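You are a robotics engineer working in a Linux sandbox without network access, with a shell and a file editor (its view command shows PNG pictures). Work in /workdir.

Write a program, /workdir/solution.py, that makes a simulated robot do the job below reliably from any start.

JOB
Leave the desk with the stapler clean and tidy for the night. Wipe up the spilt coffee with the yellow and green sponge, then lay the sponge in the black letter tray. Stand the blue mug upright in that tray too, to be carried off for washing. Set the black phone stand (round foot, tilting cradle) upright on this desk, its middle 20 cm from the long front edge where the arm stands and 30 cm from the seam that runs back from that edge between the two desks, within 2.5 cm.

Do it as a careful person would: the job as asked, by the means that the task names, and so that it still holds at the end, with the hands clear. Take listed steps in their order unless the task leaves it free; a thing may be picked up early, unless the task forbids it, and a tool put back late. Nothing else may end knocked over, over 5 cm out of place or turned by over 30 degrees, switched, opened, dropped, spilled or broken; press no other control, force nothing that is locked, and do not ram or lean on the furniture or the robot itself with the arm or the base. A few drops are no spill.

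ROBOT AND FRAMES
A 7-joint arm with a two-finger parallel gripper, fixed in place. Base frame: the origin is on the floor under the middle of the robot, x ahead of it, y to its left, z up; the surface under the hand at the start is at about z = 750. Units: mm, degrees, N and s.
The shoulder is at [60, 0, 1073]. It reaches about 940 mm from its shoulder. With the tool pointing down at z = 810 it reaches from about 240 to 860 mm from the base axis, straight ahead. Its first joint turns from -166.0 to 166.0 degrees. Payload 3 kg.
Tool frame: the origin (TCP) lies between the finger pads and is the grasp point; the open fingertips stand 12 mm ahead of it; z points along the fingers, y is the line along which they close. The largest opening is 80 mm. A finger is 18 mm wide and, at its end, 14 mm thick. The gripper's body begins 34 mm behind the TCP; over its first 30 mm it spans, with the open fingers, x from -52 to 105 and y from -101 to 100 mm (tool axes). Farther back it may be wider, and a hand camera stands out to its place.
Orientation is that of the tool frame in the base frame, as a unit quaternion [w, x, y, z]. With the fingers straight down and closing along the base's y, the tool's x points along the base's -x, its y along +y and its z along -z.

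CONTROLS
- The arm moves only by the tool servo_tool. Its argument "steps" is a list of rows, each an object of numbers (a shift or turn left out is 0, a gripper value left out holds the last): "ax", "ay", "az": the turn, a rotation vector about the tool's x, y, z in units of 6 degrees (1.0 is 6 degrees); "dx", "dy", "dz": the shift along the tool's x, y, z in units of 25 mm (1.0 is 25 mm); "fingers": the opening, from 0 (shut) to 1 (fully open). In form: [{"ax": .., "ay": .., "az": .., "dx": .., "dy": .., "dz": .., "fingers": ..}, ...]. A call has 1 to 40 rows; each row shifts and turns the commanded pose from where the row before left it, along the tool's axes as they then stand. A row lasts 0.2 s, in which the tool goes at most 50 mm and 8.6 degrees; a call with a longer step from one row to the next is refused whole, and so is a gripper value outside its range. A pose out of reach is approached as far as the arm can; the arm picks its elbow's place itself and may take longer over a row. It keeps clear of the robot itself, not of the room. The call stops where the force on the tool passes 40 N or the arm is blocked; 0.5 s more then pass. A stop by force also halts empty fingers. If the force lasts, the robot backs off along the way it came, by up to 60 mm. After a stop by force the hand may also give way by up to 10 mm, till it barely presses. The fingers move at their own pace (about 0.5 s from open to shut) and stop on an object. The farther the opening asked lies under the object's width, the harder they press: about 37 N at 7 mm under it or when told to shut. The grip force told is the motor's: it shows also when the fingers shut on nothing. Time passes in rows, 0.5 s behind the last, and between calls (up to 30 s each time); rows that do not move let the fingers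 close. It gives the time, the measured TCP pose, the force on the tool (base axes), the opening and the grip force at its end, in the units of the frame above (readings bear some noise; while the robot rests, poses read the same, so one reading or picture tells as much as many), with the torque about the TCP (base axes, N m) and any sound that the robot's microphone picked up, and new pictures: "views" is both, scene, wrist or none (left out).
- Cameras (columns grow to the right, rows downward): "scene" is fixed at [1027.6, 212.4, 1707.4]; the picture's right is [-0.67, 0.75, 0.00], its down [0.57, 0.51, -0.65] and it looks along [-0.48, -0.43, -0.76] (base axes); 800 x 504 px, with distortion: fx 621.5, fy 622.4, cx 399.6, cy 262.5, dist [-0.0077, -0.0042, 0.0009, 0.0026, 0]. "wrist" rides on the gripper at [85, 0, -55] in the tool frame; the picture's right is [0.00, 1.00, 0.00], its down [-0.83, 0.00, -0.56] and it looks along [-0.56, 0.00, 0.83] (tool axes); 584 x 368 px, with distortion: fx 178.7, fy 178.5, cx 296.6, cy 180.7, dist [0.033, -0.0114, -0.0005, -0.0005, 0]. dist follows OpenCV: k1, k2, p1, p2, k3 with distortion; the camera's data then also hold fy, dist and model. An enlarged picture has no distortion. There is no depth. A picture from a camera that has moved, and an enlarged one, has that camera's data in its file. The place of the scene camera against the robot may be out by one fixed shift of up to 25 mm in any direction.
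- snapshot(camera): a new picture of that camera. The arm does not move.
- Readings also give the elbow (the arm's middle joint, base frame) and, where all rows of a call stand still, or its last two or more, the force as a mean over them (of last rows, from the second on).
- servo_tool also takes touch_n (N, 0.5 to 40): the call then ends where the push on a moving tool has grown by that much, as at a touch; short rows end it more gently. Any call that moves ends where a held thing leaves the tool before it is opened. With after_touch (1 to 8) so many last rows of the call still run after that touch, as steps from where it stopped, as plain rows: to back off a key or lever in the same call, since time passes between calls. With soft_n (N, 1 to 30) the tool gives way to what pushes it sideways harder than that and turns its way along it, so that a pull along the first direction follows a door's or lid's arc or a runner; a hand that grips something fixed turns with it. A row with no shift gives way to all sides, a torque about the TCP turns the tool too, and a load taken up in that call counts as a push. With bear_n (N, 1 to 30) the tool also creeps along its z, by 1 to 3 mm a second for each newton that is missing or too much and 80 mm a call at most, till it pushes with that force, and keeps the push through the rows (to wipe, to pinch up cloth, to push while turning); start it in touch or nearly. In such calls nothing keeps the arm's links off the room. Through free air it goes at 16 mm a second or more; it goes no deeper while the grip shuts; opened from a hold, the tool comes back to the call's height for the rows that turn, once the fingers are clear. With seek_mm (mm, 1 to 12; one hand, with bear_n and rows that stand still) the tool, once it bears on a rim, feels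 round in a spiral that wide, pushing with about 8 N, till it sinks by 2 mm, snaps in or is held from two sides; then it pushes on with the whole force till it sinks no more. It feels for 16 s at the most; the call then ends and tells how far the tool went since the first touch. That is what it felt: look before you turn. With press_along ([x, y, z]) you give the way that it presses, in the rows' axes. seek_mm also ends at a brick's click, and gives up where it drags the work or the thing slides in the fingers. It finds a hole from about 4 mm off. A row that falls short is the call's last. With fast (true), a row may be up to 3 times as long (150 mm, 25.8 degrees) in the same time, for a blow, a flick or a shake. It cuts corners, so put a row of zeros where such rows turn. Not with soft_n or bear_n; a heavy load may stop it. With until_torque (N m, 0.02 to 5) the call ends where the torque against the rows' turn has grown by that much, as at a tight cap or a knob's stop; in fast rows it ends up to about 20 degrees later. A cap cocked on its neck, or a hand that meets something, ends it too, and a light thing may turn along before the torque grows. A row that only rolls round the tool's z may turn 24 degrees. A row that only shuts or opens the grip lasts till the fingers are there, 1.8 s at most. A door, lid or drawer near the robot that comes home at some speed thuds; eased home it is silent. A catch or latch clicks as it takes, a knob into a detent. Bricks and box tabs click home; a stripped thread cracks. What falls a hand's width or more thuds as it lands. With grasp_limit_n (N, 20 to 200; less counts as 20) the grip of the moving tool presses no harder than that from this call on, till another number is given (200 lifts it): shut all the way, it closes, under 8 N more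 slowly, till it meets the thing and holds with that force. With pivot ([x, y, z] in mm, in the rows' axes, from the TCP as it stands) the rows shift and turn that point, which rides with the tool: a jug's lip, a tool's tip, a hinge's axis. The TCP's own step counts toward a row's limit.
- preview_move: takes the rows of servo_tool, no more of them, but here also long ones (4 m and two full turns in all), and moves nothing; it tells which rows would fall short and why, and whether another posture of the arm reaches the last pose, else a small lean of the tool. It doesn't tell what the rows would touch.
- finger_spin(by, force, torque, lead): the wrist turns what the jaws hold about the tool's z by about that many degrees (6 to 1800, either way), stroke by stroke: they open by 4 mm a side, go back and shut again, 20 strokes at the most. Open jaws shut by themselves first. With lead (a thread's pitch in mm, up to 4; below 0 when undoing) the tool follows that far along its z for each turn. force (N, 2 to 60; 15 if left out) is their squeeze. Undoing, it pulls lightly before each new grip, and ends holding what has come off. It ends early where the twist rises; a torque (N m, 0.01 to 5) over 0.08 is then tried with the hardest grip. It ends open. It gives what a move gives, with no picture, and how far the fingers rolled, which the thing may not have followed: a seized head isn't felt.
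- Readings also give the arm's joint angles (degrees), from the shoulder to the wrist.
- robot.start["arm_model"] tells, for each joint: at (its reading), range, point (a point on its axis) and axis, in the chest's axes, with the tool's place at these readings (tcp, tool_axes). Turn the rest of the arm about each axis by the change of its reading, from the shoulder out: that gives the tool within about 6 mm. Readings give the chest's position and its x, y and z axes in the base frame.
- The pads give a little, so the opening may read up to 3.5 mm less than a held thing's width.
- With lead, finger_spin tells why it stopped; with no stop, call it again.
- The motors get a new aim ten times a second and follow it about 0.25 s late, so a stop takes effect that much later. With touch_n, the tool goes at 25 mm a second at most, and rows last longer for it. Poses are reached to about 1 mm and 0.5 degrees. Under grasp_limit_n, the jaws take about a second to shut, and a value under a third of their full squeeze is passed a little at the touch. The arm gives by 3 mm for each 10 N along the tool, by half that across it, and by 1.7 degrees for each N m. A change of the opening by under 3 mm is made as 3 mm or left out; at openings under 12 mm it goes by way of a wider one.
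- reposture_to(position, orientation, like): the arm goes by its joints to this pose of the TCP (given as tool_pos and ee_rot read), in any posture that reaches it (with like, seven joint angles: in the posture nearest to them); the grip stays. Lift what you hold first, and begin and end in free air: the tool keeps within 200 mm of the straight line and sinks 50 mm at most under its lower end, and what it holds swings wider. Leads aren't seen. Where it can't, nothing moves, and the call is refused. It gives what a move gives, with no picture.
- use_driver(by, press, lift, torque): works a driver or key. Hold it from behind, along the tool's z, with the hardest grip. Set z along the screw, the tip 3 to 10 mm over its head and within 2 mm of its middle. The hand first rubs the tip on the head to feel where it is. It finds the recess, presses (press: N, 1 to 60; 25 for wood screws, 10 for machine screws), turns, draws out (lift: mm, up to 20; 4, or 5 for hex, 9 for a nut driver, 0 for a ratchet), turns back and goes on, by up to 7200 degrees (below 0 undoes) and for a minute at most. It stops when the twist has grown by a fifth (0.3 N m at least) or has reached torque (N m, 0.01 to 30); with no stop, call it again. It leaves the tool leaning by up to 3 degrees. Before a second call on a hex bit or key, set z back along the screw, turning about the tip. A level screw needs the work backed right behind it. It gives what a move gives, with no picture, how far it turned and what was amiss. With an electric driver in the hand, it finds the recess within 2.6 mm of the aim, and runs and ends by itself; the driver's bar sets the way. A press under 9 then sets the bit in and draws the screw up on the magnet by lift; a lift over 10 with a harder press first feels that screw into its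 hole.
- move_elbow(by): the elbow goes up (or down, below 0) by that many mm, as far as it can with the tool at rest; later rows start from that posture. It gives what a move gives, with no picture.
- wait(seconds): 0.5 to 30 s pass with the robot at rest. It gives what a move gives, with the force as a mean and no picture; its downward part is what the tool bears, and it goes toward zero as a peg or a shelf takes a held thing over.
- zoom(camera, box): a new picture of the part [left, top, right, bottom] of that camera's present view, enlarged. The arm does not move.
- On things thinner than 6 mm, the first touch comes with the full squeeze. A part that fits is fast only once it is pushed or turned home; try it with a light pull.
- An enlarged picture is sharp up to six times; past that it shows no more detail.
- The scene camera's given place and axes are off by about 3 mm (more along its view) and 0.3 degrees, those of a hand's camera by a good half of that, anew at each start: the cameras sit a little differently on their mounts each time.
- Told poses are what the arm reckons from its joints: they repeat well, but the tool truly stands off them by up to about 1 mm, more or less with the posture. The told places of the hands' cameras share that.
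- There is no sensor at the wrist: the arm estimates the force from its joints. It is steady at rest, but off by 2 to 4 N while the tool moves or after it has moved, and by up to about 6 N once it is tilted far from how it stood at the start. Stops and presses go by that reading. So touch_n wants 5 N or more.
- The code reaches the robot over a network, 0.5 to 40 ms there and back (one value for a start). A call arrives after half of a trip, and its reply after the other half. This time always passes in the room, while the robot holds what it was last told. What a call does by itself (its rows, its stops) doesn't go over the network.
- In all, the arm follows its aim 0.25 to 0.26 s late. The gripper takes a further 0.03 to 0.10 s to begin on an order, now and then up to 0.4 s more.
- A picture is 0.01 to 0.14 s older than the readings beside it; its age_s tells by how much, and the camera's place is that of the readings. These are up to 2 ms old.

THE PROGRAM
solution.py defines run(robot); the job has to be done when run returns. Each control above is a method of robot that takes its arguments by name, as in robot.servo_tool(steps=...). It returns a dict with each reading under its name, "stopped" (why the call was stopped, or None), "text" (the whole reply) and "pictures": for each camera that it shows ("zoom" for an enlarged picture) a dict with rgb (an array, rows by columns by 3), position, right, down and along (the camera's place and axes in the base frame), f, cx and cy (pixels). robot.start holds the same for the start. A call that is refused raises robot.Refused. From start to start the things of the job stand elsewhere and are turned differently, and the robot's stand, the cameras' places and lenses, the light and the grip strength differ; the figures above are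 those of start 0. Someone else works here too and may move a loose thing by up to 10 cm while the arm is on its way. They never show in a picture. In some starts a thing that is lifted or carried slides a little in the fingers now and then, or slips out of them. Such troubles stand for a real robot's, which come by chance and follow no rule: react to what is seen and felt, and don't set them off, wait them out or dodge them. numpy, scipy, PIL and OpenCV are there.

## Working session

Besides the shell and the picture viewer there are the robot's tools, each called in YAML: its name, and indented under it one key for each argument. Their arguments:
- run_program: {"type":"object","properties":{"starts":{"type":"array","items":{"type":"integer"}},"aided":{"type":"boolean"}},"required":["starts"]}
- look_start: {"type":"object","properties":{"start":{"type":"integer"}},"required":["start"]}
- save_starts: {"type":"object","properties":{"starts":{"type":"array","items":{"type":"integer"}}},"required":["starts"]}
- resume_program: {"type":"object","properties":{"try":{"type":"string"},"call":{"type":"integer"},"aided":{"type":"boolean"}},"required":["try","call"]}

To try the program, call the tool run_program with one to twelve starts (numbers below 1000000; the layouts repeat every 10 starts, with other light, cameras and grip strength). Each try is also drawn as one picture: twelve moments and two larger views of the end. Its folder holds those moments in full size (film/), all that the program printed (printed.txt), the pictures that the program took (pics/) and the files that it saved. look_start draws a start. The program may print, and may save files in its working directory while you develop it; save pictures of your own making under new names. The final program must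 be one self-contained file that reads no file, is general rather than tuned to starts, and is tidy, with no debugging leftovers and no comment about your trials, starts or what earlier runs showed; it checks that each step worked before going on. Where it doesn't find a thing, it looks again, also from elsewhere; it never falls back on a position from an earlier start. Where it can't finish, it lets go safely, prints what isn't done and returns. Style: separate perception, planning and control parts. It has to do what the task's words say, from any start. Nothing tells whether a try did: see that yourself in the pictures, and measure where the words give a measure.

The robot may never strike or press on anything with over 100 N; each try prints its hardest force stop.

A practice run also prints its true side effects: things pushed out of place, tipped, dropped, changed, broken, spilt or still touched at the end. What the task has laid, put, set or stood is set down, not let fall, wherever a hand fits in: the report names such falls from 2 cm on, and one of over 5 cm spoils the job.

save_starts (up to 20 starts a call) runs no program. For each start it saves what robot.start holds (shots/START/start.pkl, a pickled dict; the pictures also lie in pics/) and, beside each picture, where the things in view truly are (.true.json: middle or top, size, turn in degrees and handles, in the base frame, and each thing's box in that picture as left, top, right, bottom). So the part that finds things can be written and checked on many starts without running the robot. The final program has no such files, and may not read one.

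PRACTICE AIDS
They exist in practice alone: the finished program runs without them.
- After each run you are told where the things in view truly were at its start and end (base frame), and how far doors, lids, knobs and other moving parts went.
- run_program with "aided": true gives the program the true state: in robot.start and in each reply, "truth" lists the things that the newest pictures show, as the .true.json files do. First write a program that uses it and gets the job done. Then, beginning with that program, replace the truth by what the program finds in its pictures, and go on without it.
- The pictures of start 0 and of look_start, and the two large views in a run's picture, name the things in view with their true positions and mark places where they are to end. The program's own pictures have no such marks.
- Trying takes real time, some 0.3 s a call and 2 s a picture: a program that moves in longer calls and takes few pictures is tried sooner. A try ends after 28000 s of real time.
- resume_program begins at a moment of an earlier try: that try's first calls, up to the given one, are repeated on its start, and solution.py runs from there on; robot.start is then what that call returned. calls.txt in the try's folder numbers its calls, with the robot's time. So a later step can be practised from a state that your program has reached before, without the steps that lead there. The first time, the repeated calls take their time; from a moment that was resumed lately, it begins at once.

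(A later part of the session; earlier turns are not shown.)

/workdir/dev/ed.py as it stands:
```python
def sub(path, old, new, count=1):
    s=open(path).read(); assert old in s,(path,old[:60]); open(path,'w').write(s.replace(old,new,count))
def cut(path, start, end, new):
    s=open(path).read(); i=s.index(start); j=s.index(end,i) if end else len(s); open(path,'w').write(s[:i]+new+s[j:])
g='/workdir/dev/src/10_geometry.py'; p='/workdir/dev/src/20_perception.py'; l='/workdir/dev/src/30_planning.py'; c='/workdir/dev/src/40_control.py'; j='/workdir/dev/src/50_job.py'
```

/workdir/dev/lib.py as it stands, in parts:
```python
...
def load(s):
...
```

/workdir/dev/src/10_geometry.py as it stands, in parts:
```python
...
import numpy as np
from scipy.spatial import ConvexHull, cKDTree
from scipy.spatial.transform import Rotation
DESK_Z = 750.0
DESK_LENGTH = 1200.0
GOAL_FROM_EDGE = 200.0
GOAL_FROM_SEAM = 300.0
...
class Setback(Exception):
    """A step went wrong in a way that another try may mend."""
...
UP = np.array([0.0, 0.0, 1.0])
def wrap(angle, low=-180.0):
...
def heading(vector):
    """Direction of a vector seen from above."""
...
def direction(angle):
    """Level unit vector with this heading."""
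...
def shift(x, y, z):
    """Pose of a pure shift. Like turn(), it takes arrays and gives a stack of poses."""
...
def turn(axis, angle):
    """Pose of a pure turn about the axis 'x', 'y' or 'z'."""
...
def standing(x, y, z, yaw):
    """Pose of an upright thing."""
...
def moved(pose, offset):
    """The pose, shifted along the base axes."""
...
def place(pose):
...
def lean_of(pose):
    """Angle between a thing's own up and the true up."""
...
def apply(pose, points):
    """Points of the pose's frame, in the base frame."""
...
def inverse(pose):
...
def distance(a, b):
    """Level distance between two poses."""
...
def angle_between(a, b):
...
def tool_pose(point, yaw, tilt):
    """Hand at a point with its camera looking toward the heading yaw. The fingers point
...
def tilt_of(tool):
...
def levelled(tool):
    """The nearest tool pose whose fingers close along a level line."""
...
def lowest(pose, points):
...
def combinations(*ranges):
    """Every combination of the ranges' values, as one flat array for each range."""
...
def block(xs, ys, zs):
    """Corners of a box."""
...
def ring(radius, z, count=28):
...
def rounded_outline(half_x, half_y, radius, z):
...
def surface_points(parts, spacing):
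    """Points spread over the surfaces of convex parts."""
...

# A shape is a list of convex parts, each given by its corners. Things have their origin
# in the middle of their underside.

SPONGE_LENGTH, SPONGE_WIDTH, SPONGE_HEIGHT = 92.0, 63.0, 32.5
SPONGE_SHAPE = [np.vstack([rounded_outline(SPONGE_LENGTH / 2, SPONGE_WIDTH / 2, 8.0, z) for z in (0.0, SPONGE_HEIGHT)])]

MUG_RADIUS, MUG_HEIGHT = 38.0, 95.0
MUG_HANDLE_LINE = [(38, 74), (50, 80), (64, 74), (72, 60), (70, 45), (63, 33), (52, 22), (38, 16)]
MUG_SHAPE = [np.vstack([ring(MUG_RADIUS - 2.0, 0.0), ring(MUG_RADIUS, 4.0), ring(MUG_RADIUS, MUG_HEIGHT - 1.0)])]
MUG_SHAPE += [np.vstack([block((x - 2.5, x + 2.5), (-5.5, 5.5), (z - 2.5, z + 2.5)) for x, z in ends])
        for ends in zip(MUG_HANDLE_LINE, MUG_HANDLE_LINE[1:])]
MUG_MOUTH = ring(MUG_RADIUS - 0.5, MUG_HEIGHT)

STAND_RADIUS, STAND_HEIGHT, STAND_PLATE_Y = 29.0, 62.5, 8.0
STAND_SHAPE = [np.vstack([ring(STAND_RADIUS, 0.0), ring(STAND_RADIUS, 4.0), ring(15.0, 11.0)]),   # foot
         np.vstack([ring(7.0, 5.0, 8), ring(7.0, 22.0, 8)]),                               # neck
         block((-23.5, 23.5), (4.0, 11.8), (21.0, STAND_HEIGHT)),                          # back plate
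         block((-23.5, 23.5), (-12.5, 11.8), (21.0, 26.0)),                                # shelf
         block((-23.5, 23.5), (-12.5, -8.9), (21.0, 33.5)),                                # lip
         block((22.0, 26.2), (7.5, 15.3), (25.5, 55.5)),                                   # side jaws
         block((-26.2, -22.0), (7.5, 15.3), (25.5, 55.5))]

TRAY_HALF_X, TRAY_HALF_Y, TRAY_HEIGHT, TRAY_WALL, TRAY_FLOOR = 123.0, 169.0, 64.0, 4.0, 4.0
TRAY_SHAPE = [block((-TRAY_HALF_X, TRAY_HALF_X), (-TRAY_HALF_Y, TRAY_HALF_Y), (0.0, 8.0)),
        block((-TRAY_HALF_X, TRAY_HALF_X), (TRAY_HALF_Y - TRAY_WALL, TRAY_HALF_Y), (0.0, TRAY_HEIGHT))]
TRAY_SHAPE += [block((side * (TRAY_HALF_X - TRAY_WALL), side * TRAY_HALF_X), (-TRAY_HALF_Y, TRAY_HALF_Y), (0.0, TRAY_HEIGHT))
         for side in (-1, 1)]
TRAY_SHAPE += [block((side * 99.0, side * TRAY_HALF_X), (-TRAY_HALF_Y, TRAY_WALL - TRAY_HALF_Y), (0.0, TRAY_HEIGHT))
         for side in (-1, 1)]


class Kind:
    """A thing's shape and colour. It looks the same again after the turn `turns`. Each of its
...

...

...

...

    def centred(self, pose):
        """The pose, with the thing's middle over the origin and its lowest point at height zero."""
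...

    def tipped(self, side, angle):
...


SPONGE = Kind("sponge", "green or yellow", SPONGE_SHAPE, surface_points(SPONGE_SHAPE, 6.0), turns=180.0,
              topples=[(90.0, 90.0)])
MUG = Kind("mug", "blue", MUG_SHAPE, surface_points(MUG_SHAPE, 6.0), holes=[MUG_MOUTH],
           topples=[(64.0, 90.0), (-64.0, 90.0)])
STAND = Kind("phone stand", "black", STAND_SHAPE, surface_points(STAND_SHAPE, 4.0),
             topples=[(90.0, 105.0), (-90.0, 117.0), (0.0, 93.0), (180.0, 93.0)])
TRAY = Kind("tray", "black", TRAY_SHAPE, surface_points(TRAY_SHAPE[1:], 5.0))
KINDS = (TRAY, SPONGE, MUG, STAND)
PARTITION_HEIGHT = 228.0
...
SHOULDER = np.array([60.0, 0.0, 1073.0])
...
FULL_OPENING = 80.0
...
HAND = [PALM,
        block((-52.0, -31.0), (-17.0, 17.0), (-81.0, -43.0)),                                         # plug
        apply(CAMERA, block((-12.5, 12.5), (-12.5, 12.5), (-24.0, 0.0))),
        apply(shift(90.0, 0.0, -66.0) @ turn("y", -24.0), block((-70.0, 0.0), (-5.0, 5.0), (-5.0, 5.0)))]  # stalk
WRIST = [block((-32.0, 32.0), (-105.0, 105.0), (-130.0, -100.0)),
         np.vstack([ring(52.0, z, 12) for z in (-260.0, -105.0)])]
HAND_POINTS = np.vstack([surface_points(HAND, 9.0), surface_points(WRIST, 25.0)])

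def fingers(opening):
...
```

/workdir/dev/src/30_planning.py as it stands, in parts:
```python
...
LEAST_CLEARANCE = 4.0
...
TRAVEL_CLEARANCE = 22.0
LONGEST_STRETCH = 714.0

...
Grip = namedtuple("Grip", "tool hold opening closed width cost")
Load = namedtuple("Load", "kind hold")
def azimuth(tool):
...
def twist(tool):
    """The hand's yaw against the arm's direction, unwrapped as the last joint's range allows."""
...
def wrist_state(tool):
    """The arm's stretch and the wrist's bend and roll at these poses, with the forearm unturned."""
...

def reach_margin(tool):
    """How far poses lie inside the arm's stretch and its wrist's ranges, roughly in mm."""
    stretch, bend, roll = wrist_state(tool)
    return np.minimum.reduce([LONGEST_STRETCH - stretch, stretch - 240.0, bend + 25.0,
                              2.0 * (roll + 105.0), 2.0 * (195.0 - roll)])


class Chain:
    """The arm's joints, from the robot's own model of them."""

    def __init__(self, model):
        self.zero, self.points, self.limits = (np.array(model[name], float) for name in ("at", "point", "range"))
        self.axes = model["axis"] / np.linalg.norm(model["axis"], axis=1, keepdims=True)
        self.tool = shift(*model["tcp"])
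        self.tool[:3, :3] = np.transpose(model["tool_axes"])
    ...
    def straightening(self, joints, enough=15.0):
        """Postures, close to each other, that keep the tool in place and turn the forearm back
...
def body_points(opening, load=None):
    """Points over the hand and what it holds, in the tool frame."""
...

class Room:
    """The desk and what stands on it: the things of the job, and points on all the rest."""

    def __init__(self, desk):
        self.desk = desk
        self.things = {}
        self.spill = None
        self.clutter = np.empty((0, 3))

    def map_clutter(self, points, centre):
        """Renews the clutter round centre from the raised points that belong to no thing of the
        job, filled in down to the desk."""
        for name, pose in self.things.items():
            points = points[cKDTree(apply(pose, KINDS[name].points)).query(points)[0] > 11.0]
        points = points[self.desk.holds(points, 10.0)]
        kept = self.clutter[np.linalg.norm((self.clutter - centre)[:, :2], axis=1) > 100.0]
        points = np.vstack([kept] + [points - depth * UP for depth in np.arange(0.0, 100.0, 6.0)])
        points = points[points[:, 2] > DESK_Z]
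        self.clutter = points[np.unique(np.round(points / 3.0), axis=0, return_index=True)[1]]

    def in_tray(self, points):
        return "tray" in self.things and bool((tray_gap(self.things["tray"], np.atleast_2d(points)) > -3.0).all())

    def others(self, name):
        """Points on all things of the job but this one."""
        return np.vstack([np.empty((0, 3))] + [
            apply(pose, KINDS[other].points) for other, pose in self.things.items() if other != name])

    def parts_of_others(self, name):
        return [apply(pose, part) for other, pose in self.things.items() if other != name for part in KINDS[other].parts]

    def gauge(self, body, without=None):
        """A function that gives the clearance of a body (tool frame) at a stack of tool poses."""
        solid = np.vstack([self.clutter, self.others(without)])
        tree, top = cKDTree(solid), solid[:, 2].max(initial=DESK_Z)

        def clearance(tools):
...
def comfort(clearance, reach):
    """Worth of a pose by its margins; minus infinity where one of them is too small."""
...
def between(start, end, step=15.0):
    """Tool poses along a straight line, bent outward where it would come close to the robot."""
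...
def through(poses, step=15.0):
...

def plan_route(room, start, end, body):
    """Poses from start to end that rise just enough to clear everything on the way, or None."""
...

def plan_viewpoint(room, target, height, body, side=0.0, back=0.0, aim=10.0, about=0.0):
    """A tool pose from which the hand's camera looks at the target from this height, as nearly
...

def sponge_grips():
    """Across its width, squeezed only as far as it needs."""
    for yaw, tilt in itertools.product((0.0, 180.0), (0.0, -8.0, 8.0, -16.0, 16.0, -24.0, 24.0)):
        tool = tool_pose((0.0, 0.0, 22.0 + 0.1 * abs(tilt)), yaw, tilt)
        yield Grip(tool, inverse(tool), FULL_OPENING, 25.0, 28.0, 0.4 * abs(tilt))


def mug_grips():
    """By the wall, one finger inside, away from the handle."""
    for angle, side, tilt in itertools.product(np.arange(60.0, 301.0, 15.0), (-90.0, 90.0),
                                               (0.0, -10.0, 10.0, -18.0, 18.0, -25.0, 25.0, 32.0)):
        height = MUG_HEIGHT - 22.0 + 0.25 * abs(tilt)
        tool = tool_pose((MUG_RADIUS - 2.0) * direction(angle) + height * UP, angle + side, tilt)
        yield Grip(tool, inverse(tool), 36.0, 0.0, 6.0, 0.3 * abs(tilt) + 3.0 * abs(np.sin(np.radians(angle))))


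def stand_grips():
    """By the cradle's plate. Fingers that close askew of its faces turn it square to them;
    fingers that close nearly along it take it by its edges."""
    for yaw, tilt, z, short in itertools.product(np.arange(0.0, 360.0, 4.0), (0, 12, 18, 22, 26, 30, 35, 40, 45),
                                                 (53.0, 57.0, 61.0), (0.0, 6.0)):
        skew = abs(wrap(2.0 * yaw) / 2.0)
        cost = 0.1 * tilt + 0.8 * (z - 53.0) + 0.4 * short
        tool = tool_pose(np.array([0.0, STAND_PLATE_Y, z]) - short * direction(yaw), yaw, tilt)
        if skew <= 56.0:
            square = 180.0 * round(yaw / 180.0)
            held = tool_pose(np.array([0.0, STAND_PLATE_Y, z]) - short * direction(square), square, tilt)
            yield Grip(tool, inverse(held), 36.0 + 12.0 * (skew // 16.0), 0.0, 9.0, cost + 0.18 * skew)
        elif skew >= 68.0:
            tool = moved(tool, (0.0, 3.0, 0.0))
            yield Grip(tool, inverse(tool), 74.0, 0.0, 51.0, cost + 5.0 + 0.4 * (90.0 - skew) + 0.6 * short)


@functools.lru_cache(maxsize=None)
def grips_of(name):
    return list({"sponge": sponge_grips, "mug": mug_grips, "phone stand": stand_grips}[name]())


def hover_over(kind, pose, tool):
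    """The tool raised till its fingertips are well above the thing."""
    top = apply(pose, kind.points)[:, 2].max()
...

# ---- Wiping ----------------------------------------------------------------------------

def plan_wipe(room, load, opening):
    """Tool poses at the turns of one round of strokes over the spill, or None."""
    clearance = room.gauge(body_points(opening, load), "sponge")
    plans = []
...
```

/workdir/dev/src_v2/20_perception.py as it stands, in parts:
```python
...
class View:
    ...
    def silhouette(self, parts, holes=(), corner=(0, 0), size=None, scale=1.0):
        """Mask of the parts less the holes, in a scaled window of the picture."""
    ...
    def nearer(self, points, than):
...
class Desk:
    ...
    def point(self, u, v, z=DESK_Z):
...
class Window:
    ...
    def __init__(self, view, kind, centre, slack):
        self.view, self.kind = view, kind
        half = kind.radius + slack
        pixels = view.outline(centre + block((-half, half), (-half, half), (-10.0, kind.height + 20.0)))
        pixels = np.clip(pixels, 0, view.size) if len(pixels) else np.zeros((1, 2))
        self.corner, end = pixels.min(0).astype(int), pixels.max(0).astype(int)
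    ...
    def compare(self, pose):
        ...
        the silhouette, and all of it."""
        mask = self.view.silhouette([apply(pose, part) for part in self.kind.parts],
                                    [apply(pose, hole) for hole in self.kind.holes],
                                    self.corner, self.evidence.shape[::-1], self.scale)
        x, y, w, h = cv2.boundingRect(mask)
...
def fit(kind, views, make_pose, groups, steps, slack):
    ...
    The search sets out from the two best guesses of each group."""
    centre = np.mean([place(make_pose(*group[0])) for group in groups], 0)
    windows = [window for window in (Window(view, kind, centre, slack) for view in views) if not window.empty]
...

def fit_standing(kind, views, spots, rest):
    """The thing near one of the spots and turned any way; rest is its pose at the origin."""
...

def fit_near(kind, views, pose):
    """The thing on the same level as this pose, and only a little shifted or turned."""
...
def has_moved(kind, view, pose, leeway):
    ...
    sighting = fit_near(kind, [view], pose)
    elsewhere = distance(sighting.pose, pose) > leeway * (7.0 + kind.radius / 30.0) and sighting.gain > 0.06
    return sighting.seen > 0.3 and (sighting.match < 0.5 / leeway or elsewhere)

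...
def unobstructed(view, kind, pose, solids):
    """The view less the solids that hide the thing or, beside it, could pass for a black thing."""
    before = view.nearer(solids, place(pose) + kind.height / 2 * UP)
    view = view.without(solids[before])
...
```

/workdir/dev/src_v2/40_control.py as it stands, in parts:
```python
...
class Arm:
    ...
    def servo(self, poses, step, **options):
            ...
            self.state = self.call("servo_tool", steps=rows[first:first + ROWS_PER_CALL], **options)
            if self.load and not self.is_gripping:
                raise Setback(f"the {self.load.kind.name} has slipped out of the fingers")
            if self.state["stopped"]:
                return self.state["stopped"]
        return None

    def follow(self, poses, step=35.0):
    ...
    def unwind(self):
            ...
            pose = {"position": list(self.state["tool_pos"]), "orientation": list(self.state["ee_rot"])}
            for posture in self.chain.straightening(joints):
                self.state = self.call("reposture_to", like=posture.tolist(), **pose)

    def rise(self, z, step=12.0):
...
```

```bash
cd /workdir/dev; python - <<'E'
from ed import *
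cut(g,'# A shape is a list','class Kind:','''# A shape is a list of convex parts, each given by its corners. Things have their origin
# in the middle of their underside.

SPONGE_LENGTH, SPONGE_WIDTH, SPONGE_HEIGHT = 92.0, 63.0, 32.5
SPONGE_SHAPE = [np.vstack([rounded_outline(SPONGE_LENGTH / 2, SPONGE_WIDTH / 2, 8.0, z)
                           for z in (0.0, SPONGE_HEIGHT)])]

MUG_RADIUS, MUG_HEIGHT = 38.0, 95.0
MUG_HANDLE_LINE = [(38, 74), (50, 80), (64, 74), (72, 60), (70, 45), (63, 33), (52, 22), (38, 16)]
MUG_SHAPE = [np.vstack([ring(MUG_RADIUS - 2.0, 0.0), ring(MUG_RADIUS, 4.0), ring(MUG_RADIUS, MUG_HEIGHT - 1.0)])]
MUG_SHAPE += [np.vstack([block((x - 2.5, x + 2.5), (-5.5, 5.5), (z - 2.5, z + 2.5)) for x, z in ends])
              for ends in zip(MUG_HANDLE_LINE, MUG_HANDLE_LINE[1:])]
MUG_MOUTH = ring(MUG_RADIUS - 0.5, MUG_HEIGHT)

STAND_RADIUS, STAND_HEIGHT, STAND_PLATE_Y = 29.0, 62.5, 8.0
STAND_SHAPE = [np.vstack([ring(STAND_RADIUS, 0.0), ring(STAND_RADIUS, 4.0), ring(15.0, 11.0)]),   # foot
               np.vstack([ring(7.0, 5.0, 8), ring(7.0, 22.0, 8)]),                               # neck
               block((-23.5, 23.5), (4.0, 11.8), (21.0, STAND_HEIGHT)),                          # back plate
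               block((-23.5, 23.5), (-12.5, 11.8), (21.0, 26.0)),                                # shelf
               block((-23.5, 23.5), (-12.5, -8.9), (21.0, 33.5)),                                # lip
               block((22.0, 26.2), (7.5, 15.3), (25.5, 55.5)),                                   # side jaws
               block((-26.2, -22.0), (7.5, 15.3), (25.5, 55.5))]

TRAY_HALF_X, TRAY_HALF_Y, TRAY_HEIGHT, TRAY_WALL, TRAY_FLOOR = 123.0, 169.0, 64.0, 4.0, 4.0
TRAY_WALLS = [block(xs, ys, (0.0, TRAY_HEIGHT)) for side in (-1, 1) for xs, ys in (
    ((0.0, side * TRAY_HALF_X), (TRAY_HALF_Y - TRAY_WALL, TRAY_HALF_Y)),                         # back
    ((side * (TRAY_HALF_X - TRAY_WALL), side * TRAY_HALF_X), (-TRAY_HALF_Y, TRAY_HALF_Y)),       # side
    ((side * 99.0, side * TRAY_HALF_X), (-TRAY_HALF_Y, TRAY_WALL - TRAY_HALF_Y)))]               # by the opening
TRAY_SHAPE = [block((-TRAY_HALF_X, TRAY_HALF_X), (-TRAY_HALF_Y, TRAY_HALF_Y), (0.0, 8.0))] + TRAY_WALLS


''')
sub(g,'surface_points(TRAY_SHAPE[1:], 5.0)','surface_points(TRAY_WALLS, 5.0)')
sub(g,'''HAND_POINTS = np''','''HAND_CORNERS = np.vstack(HAND + WRIST)
HAND_POINTS = np''')

# ---------------- perception
sub(p,'''        half = kind.radius + slack
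        pixels = view.outline(centre + block((-half, half), (-half, half), (-10.0, kind.height + 20.0)))
''','''        half, half_height = kind.radius + slack, kind.height / 2 + 20.0
        pixels = view.outline(centre + block((-half, half), (-half, half), (-half_height, half_height)))
''')
sub(p,'''        mask = self.view.silhouette([apply(pose, part) for part in self.kind.parts],
                                    [apply(pose, hole) for hole in self.kind.holes],
''','''        from_above = (self.view.position - place(pose)) @ pose[:3, 2] > self.kind.height
        mask = self.view.silhouette([apply(pose, part) for part in self.kind.parts],
                                    [apply(pose, hole) for hole in self.kind.holes if from_above],
''')
sub(p,'centre = np.mean([place(make_pose(*group[0])) for group in groups], 0)','centre = np.mean([kind.middle(make_pose(*group[0])) for group in groups], 0)')
cut(p,'def fit_standing(','def fit_near(','''def fit_resting(kind, views, spots, rest):
    """The thing near one of the spots and turned any way; rest is its pose at the origin."""
    def make_pose(x, y, yaw):
        return standing(x, y, 0.0, yaw) @ rest

    spots = np.atleast_2d(spots)[:, :2]
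    yaws = np.arange(0.0, kind.turns, 20.0)
    steps = (4.0 + kind.radius / 15.0, 4.0 + kind.radius / 15.0, 10.0)
    first = fit(kind, views, make_pose, [[(x, y, yaw) for yaw in yaws] for x, y in spots], steps,
                50.0 + np.abs(spots - spots.mean(0)).max())
    x, y, _ = place(first.pose @ inverse(rest))
    return fit(kind, views, make_pose, [[(x, y, yaw)] for yaw in yaws], steps, 40.0)


def fit_leaning(kind, views, pose, level):
    """The thing near this pose, leaning any way with its lowest point on the level."""
    def make_pose(dx, dy, yaw, pitch, roll):
        about_middle = turn("z", yaw) @ turn("y", pitch) @ turn("x", roll) @ shift(*-middle)
        return kind.resting(moved(about_middle @ pose, middle + (dx, dy, 0.0)), level)

    middle = kind.middle(pose)
    guesses = [(0.0, 0.0, 0.0, pitch, roll) for pitch, roll in ((0, 0), (20, 0), (-20, 0), (0, 20), (0, -20))]
    return fit(kind, views, make_pose, [[guess] for guess in guesses], (4.0, 4.0, 8.0, 8.0, 8.0), 40.0)


def fit_fallen(kind, views, spots, level, solids):
    """The thing near one of the spots: standing, toppled, or leaning on one of the solids."""
    rests = [np.eye(4)] + [kind.tipped(*topple) for topple in kind.topples]
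    rough = [fit_resting(kind, views, spots, moved(rest, level * UP)).pose for rest in rests]
    likely = max((fit_near(kind, views, pose) for pose in rough), key=lambda sighting: sighting.match)
    views = [unobstructed(view, kind, likely.pose, solids) for view in views]
    resting = max((fit_near(kind, views, pose) for pose in rough), key=lambda sighting: sighting.match)
    leaning = max((fit_leaning(kind, views, pose, level) for pose in rough), key=lambda sighting: sighting.match)
    return leaning if leaning.match > resting.match + 0.03 else resting


''')
sub(p,'''    elsewhere = distance(sighting.pose, pose) > leeway * (7.0 + kind.radius / 30.0) and sighting.gain > 0.06
''','''    elsewhere = distance(sighting.pose, pose) > leeway * max(9.0, kind.radius / 8.0) and sighting.gain > 0.09
''')
sub(p,'view.nearer(solids, place(pose) + kind.height / 2 * UP)','view.nearer(solids, kind.middle(pose))')

# ---------------- planning
cut(l,'def reach_margin(tool):','class Chain:','''def reach_margin(tool):
    """How far poses lie inside the arm's stretch and its wrist's ranges, roughly in mm."""
    stretch, bend, roll = wrist_state(tool)
    sideways = np.abs((tool[..., :3, 2] * direction(azimuth(tool) + 90.0)).sum(-1))
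    return np.minimum.reduce([LONGEST_STRETCH - stretch, stretch - 240.0, bend + 25.0,
                              2.0 * (roll + 105.0), 2.0 * (195.0 - roll), 200.0 * (0.7 - sideways)])


def desk_margin(tool, opening):
    """How well the hand keeps off the desk, as a clearance. The fingertips may come closer."""
    return np.minimum(lowest(tool, HAND_CORNERS) - DESK_Z, 3.0 * (lowest(tool, np.vstack(fingers(opening))) - DESK_Z))


''')
cut(l,'class Room:','    def gauge(','''class Room:
    """The desk and what is on it: the poses of the job's things, points on the spill and on
    all other things, and the middles of those that look like the phone stand."""

    def __init__(self, desk):
        self.desk = desk
        self.things = {}
        self.spill = self.clutter = self.lookalikes = np.empty((0, 3))

    def map_clutter(self, points, centre):
        """Renews the clutter round centre from the raised points that belong to no thing of the
        job, filled in down to the desk."""
        points = points[self.desk.holds(points, 10.0) & (cKDTree(self.others(None)).query(points)[0] > 11.0)]
        kept = self.clutter[np.linalg.norm((self.clutter - centre)[:, :2], axis=1) > 100.0]
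        points = np.vstack([kept] + [points - depth * UP for depth in np.arange(0.0, 100.0, 6.0)])
        points = points[points[:, 2] > DESK_Z]
        self.clutter = points[np.unique(np.round(points / 3.0), axis=0, return_index=True)[1]]

    def in_tray(self, points):
        return TRAY in self.things and bool((tray_gap(self.things[TRAY], np.atleast_2d(points)) > -3.0).all())

    def level_under(self, point):
        return DESK_Z + TRAY_FLOOR * self.in_tray(point)

    def others(self, kind):
        """Points on all things of the job but this one."""
        return np.vstack([np.empty((0, 3))]
                         + [apply(pose, other.points) for other, pose in self.things.items() if other is not kind])

    def parts_of_others(self, kind):
        return [apply(pose, part) for other, pose in self.things.items() if other is not kind for part in other.parts]

    def solids(self, without):
        return np.vstack([self.clutter, self.others(without)])

''')
sub(l,'solid = np.vstack([self.clutter, self.others(without)])','solid = self.solids(without)')
cut(l,'def plan_route(','def plan_viewpoint(','''def cheapest_path(points, weights):
    """Cells of the cheapest way over a grid, from the middle of its first row to that of its last."""
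    cells = np.indices(weights.shape).reshape(2, -1).T
    points, costs = points.reshape(-1, 3), weights.ravel()
    a, b = cKDTree(cells).query_pairs(1.5, output_type="ndarray").T
    lengths = (np.linalg.norm(points[a] - points[b], axis=1) + 1.0) * (costs[a] + costs[b])
    first = weights.shape[1] // 2
    _, before = dijkstra(csr_matrix((lengths, (a, b)), (len(cells),) * 2), False, first, True)
    path = [len(cells) - 1 - first]
    while path[-1] != first:
        path.append(before[path[-1]])
    return tuple(cells[path[::-1]].T)


def plan_route(room, start, end, opening, load):
    """Poses from start to end that clear everything on the way, or None. The empty hand rises
    over what is in its way. A load is kept low, and taken round it where that is not too far."""
    body, ends = body_points(opening, load), np.array([start, end])
    clearance = room.gauge(body)
    at_ends = np.maximum(clearance(ends), 0.5) - 0.5

    def backed_off(tool):
        points = apply(tool, body)
        depth = room.desk.uv(points[points[:, 2] < DESK_Z + PARTITION_HEIGHT + 10.0])[0].max(initial=0.0)
        return moved(tool, -max(depth + 45.0 - room.desk.depth, 0.0) * room.desk.inward)

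    def is_blocked(tools):
        from_ends = np.linalg.norm(place(tools)[:, None] - place(ends), axis=-1)
        return clearance(tools) < np.minimum((at_ends + 0.3 * from_ends).min(1), TRAVEL_CLEARANCE)

    line, asides = through([start, backed_off(start), backed_off(end), end]), np.zeros((1, 1))
    if load:
        line = moved(line, (lowest(ends, body).min() - lowest(line, body))[:, None] * UP)
        asides = np.arange(-135.0, 136.0, 15.0)[:, None]
    grid = shift(*(asides * direction(heading(place(end) - place(start)) + 90.0)).T) @ line[:, None]
    rises, blocked = np.zeros(grid.shape[:2]), np.ones(grid.shape[:2], bool)
    while blocked.any():
        blocked[blocked] = is_blocked(moved(grid[blocked], rises[blocked, None] * UP))
        rises[blocked] += 10.0
        blocked &= rises <= HIGHEST_RISE
    unsafe = (reach_margin(moved(grid, rises[..., None] * UP)) < -3.0) | ~room.desk.holds(place(grid), 50.0)
    path = cheapest_path(place(grid), 1.0 + rises / 8.0 + np.abs(asides.T) / 1000.0 + 30.0 * unsafe)
    poses, rise = grid[path], rises[path]
    if rise.max() > HIGHEST_RISE:
        return None
    rise[[0, -1]] = np.maximum(rise[[0, -1]], place(ends)[:, 2] - place(poses[[0, -1]])[:, 2])
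    steps_apart = np.abs(np.arange(len(rise))[:, None] - np.arange(len(rise)))
    rise = (rise - 20.0 * np.maximum(steps_apart - 1, 0)).max(1)
    return np.concatenate([start[None], moved(poses, rise[:, None] * UP), end[None]])


''')
sub(l,'LONGEST_STRETCH = 714.0','HIGHEST_RISE = 300.0\nLONGEST_STRETCH = 714.0')
sub(g,'from scipy.spatial import ConvexHull','from scipy.sparse import csr_matrix\nfrom scipy.sparse.csgraph import dijkstra\nfrom scipy.spatial import ConvexHull')
cut(l,'def sponge_grips():','# ---- Wiping','''def sponge_grips():
    """Across its width, squeezed only as far as it needs, or else across its thickness."""
    for yaw, tilt in itertools.product((0.0, 180.0), (0.0, -8.0, 8.0, -16.0, 16.0, -24.0, 24.0)):
        tool = tool_pose((0.0, 0.0, 22.0 + 0.1 * abs(tilt)), yaw, tilt)
        for own_turn, width in (((0.0, 0.0), 28.0), ((90.0, 90.0), 16.0), ((90.0, -90.0), 16.0)):
            turned = inverse(SPONGE.tipped(*own_turn)) @ tool
            yield Grip(turned, inverse(turned), FULL_OPENING, width - 3.0, width, 0.4 * abs(tilt))


def mug_grips():
    """By the wall, one finger inside and away from the handle. If it lies, across its body."""
    for angle, side, tilt in itertools.product(np.arange(60.0, 301.0, 15.0), (-90.0, 90.0),
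                                               (0.0, -10.0, 10.0, -18.0, 18.0, -25.0, 25.0, 32.0)):
        height = MUG_HEIGHT - 22.0 + 0.25 * abs(tilt)
        tool = tool_pose((MUG_RADIUS - 2.0) * direction(angle) + height * UP, angle + side, tilt)
        yield Grip(tool, inverse(tool), 36.0, 0.0, 6.0, 0.3 * abs(tilt) + 3.0 * abs(np.sin(np.radians(angle))))
    for (under, _), yaw, tilt in itertools.product(MUG.topples, (0.0, 180.0), np.arange(-56.0, 57.0, 8.0)):
        lying = MUG.tipped(under, 90.0)
        tool = inverse(lying) @ tool_pose((MUG_HEIGHT / 2 - 14.0, 0.0, MUG_RADIUS + 9.0), yaw, tilt)
        yield Grip(tool, inverse(tool), FULL_OPENING, 0.0, 2 * MUG_RADIUS - 1.0, 30.0)


def stand_grips():
    """By the cradle's plate. Fingers that close askew of its faces turn it square to them;
    fingers that close nearly along it take it by its edges. If it lies, from the side that is up."""
    for yaw, tilt, z, short in itertools.product(np.arange(0.0, 360.0, 4.0), (0, 12, 18, 22, 26, 30, 35, 40, 45, 50),
                                                 (53.0, 57.0, 61.0), (0.0, 6.0)):
        skew = abs(wrap(2.0 * yaw) / 2.0)
        cost = 0.1 * tilt + 0.8 * (z - 53.0) + 0.4 * short
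        tool = tool_pose(np.array([0.0, STAND_PLATE_Y, z]) - short * direction(yaw), yaw, tilt)
        if skew <= 56.0:
            square = 180.0 * round(yaw / 180.0)
            held = tool_pose(np.array([0.0, STAND_PLATE_Y, z]) - short * direction(square), square, tilt)
            yield Grip(tool, inverse(held), 36.0 + 12.0 * (skew // 16.0), 0.0, 9.0, cost + 0.18 * skew)
        elif skew >= 68.0:
            tool = moved(tool, (0.0, 3.0, 0.0))
            yield Grip(tool, inverse(tool), 74.0, 0.0, 51.0, cost + 5.0 + 0.4 * (90.0 - skew) + 0.6 * short)
    for yaw, tilt in itertools.product((0.0, 180.0), np.r_[-140:-49:6, 50:141:6]):
        tool = tool_pose((0.0, STAND_PLATE_Y, 53.0), yaw, tilt)
        yield Grip(tool, inverse(tool), 36.0, 0.0, 9.0, 20.0)
        for y in (-1.0, 2.0, 11.0, 14.0):
            tool = tool_pose((0.0, y, 46.0), yaw + 90.0, tilt)
            yield Grip(tool, inverse(tool), 74.0, 0.0, 50.0, 20.0 + abs(y - 11.0))


@functools.lru_cache(maxsize=None)
def grips_of(kind):
    return list({SPONGE: sponge_grips, MUG: mug_grips, STAND: stand_grips}[kind]())


def hover_over(kind, pose, tool):
    """The tool raised till its fingertips are well above the thing."""
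    top = apply(pose, kind.corners)[:, 2].max()
    return moved(tool, (top + 45.0 - place(tool)[..., 2:]) * UP)


def rank_grips(room, kind, failed):
    """(worth, grip) for the grips that the hand has room and reach for, best first. Grips like
    those that have failed count for less."""
    pose, grips = room.things[kind], grips_of(kind)
    exact = pose @ np.array([grip.tool for grip in grips])
    tools, askew = levelled(exact), np.degrees(np.arcsin(np.abs(exact[:, 2, 1]).clip(0.0, 1.0)))
    reach = np.minimum(reach_margin(tools), reach_margin(hover_over(kind, pose, tools)))
    usable = (reach >= 0.0) & (askew < 20.0) & (np.abs(tilt_of(tools)) < 60.0)
    gauges = {opening: room.gauge(body_points(opening), kind) for opening in {grip.opening for grip in grips}}
    ranked = []
    for index in np.flatnonzero(usable):
        grip, tool = grips[index], tools[index]
        worth = comfort(min(gauges[grip.opening](tool), desk_margin(tool, grip.opening)), reach[index])
        repeats = sum(angle_between(grip.tool, other.tool) < 10.0 for other in failed)
        ranked.append((worth - grip.cost - 0.5 * askew[index] - 12.0 * repeats, grip))
    own = cKDTree(kind.points)
    for worth, grip in sorted(ranked, key=lambda entry: -entry[0]):
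        if worth > -np.inf and own.query(apply(grip.tool, HAND_POINTS))[0].min() > LEAST_CLEARANCE:
            yield worth, grip


def plan_lift(room, load, opening, tool, height):
    """Tool poses that lift the load, edging it away from whatever stands close beside it."""
    asides = np.vstack([np.zeros(3), 9.0 * direction(np.arange(0.0, 360.0, 20.0))])
    offsets = asides[:, None] + np.array([2.0, 14.0, height])[:, None] * UP
    lifts = shift(*np.moveaxis(offsets, -1, 0)) @ tool
    hand_gap, load_gap = (room.gauge(body, load.kind)(lifts).min(-1)
                          for body in (body_points(opening), apply(load.hold, load.kind.points)))
    worth = np.minimum(hand_gap, 15.0) + np.minimum(load_gap, 12.0) - 0.2 * np.linalg.norm(asides, axis=1)
    return lifts[np.argmax(np.where(reach_margin(lifts).min(-1) > -3.0, worth, -np.inf))][[0, -1]]


# ---- Places ----------------------------------------------------------------------------

# Poses for a thing to be set down in, and what speaks against each.
Places = namedtuple("Places", "poses cost")


def tray_gap(tray, points):
    """Distance of points inside the tray from its nearest wall."""
    local = np.abs(apply(inverse(tray), points))
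    return np.minimum(TRAY_HALF_X - local[..., 0], TRAY_HALF_Y - local[..., 1]) - TRAY_WALL


def tray_places(room, kind):
    """On the tray's floor. The sponge leaves the mug a place within reach."""
    tray = room.things[TRAY]
    x, y, yaw = combinations(np.arange(-72.0, 73.0, 12.0), np.arange(-120.0, 121.0, 15.0), np.arange(0.0, 360.0, 15.0))
    poses = tray @ standing(x, y, TRAY_FLOOR, yaw)
    outline = apply(poses, kind.corners[ConvexHull(kind.corners[:, :2]).vertices])
    gap = tray_gap(tray, outline).min(-1)
    cost = 0.5 * np.maximum(25.0 - gap, 0.0)
    if kind is SPONGE:
        free = place(poses[(yaw == 0.0) & (tray_gap(tray, place(poses)) > MUG_RADIUS + 18.0)])
        beyond = np.abs(apply(inverse(poses), free)[..., :2]) - (SPONGE_LENGTH / 2, SPONGE_WIDTH / 2)
        left_over = np.linalg.norm(np.maximum(beyond, 0.0), axis=-1) > MUG_RADIUS + 25.0
        nearest = np.where(left_over, np.linalg.norm((free - SHOULDER)[:, :2], axis=1), 2000.0).min(1)
        cost += 0.4 * np.maximum(nearest - 800.0, 0.0)
    usable = (gap > 12.0) & room.desk.holds(place(poses), 50.0)
    return Places(poses[usable], cost[usable])


def final_places(room, kind):
    """Where a thing belongs. The phone stand may face any way."""
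    if kind is not STAND:
        return tray_places(room, kind)
    yaws = np.arange(0.0, 360.0, 10.0)
    return Places(standing(*room.desk.point(GOAL_FROM_EDGE, GOAL_FROM_SEAM), yaws), np.zeros(len(yaws)))


def spare_places(room, kind, rests):
    """On the open, dry desk, in any of these attitudes. The more upright, the better; what lies
    should point at the robot or away from it, which is how the hand can best raise it."""
    spots = room.desk.point(*combinations(np.arange(80.0, 421.0, 40.0), np.arange(80.0, DESK_LENGTH - 79.0, 40.0)))
    goal = room.desk.point(GOAL_FROM_EDGE, GOAL_FROM_SEAM)
    for taken, margin in ((room.solids(kind), 125.0), (room.spill, 60.0), (goal[None], 120.0 * (kind is not STAND))):
        spots = spots[cKDTree(taken).query(spots)[0] >= margin]
    frames = standing(*spots.T[..., None], np.arange(0.0, 360.0, 20.0)).reshape(-1, 1, 4, 4)
    poses = (frames @ kind.centred(np.array(rests))).reshape(-1, 4, 4)
    across = np.abs((poses[:, :3, 2] * direction(azimuth(poses) + 90.0)).sum(1))
    off_middle = np.abs(np.linalg.norm((place(poses) - SHOULDER)[:, :2], axis=1) - 520.0)
    return Places(poses, 0.6 * np.minimum(lean_of(poses), 30.0) + 40.0 * across + 0.06 * off_middle)


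def stopovers(room, kind, pose):
    """Choices of places for a thing that cannot go where it belongs in one move: upright, or
    leaning so little that it settles upright; else just as it is now."""
    leans = [kind.tipped(side, angle) for side in range(0, 360, 90) for angle in (12.0, 24.0) if kind is STAND]
    yield spare_places(room, kind, [np.eye(4)] + leans)
    if lean_of(pose) > 30.0:
        yield spare_places(room, kind, [pose])


def plan_release(room, load, opening, places, start, count=40):
    """The worth and the tool pose of the best of the places for setting the load down, or None."""
    exact = places.poses @ inverse(load.hold)
    tools = levelled(exact)
    reach = np.minimum(reach_margin(tools), reach_margin(moved(tools, 90.0 * UP)))
    margin = np.where(np.abs(exact[:, 2, 1]) < 0.3, desk_margin(tools, opening), 0.0)
    cost = (places.cost + 100.0 * np.abs(exact[:, 2, 1])
            + 0.03 * np.abs(twist(tools) - twist(start)) + 0.02 * distance(tools, start))
    hope = comfort(margin, reach) - cost
    order = np.argsort(-hope)[:min(np.isfinite(hope).sum(), 12 * count)]
    clearance = room.gauge(body_points(opening, load), load.kind)
    ranked = []
    for batch in (order[i:i + count] for i in range(0, len(order), count)):
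        gaps = clearance(tools[batch])
        ranked += zip(comfort(np.minimum(gaps, margin[batch]), reach[batch]) - cost[batch], tools[batch])
        if gaps.max() > 12.0:
            break
    for worth, tool in sorted(ranked, key=lambda entry: -entry[0])[:count]:
        if worth > -np.inf and reach_margin(between(moved(start, 60.0 * UP), moved(tool, 60.0 * UP), 40.0)).min() > -5.0:
            return worth, tool
    return None


def plan_transfer(room, kind, failed):
    """The best grip for taking a thing where it belongs, or else to a stopover; with those places
    and whether they are the final ones. None if there is no such grip."""
    pose = room.things[kind]
    grips = list(itertools.islice(rank_grips(room, kind, failed), 60))
    for stage, places in enumerate(itertools.chain([final_places(room, kind)], stopovers(room, kind, pose))):
        plans = []
        for worth, grip in grips:
            if len(plans) >= 16 or (len(plans) >= 5 and max(total for total, _ in plans) > worth + 45.0):
                break
            start = levelled(pose @ grip.tool)
            release = plan_release(room, Load(kind, grip.hold), grip.opening, places, start)
            if release:
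                plans.append((worth + release[0] - 0.02 * abs(twist(start) - 45.0), grip))
        if plans:
            return max(plans, key=lambda plan: plan[0])[1], places, stage == 0
    return None


''')
sub(l,'body_points(opening, load), "sponge")','body_points(opening, load), SPONGE)')

# ---------------- control
sub(c,'''            if self.load and not self.is_gripping:
                raise Setback(f"the {self.load.kind.name} has slipped out of the fingers")
            if self.state["stopped"]:
                return self.state["stopped"]
        return None
''','''            stopped = self.state["stopped"]
            self.check_grip()
            if stopped:
                return stopped
        return None

    def check_grip(self):
        """A slack grip may be a slide that the fingers catch again, so it is read a second time."""
        if self.load and not self.is_gripping:
            self.state = self.call("wait", seconds=0.7)
            if not self.is_gripping:
                raise Setback(f"the {self.load.kind.name} has slipped out of the fingers")
''')
sub(c,'''            for posture in self.chain.straightening(joints):
                self.state = self.call("reposture_to", like=posture.tolist(), **pose)
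''','''            with contextlib.suppress(self.robot.Refused):
                for posture in self.chain.straightening(joints):
                    self.state = self.robot.reposture_to(like=posture.tolist(), **pose)
            self.check_grip()
''')
E
```

```text
(no output)
```

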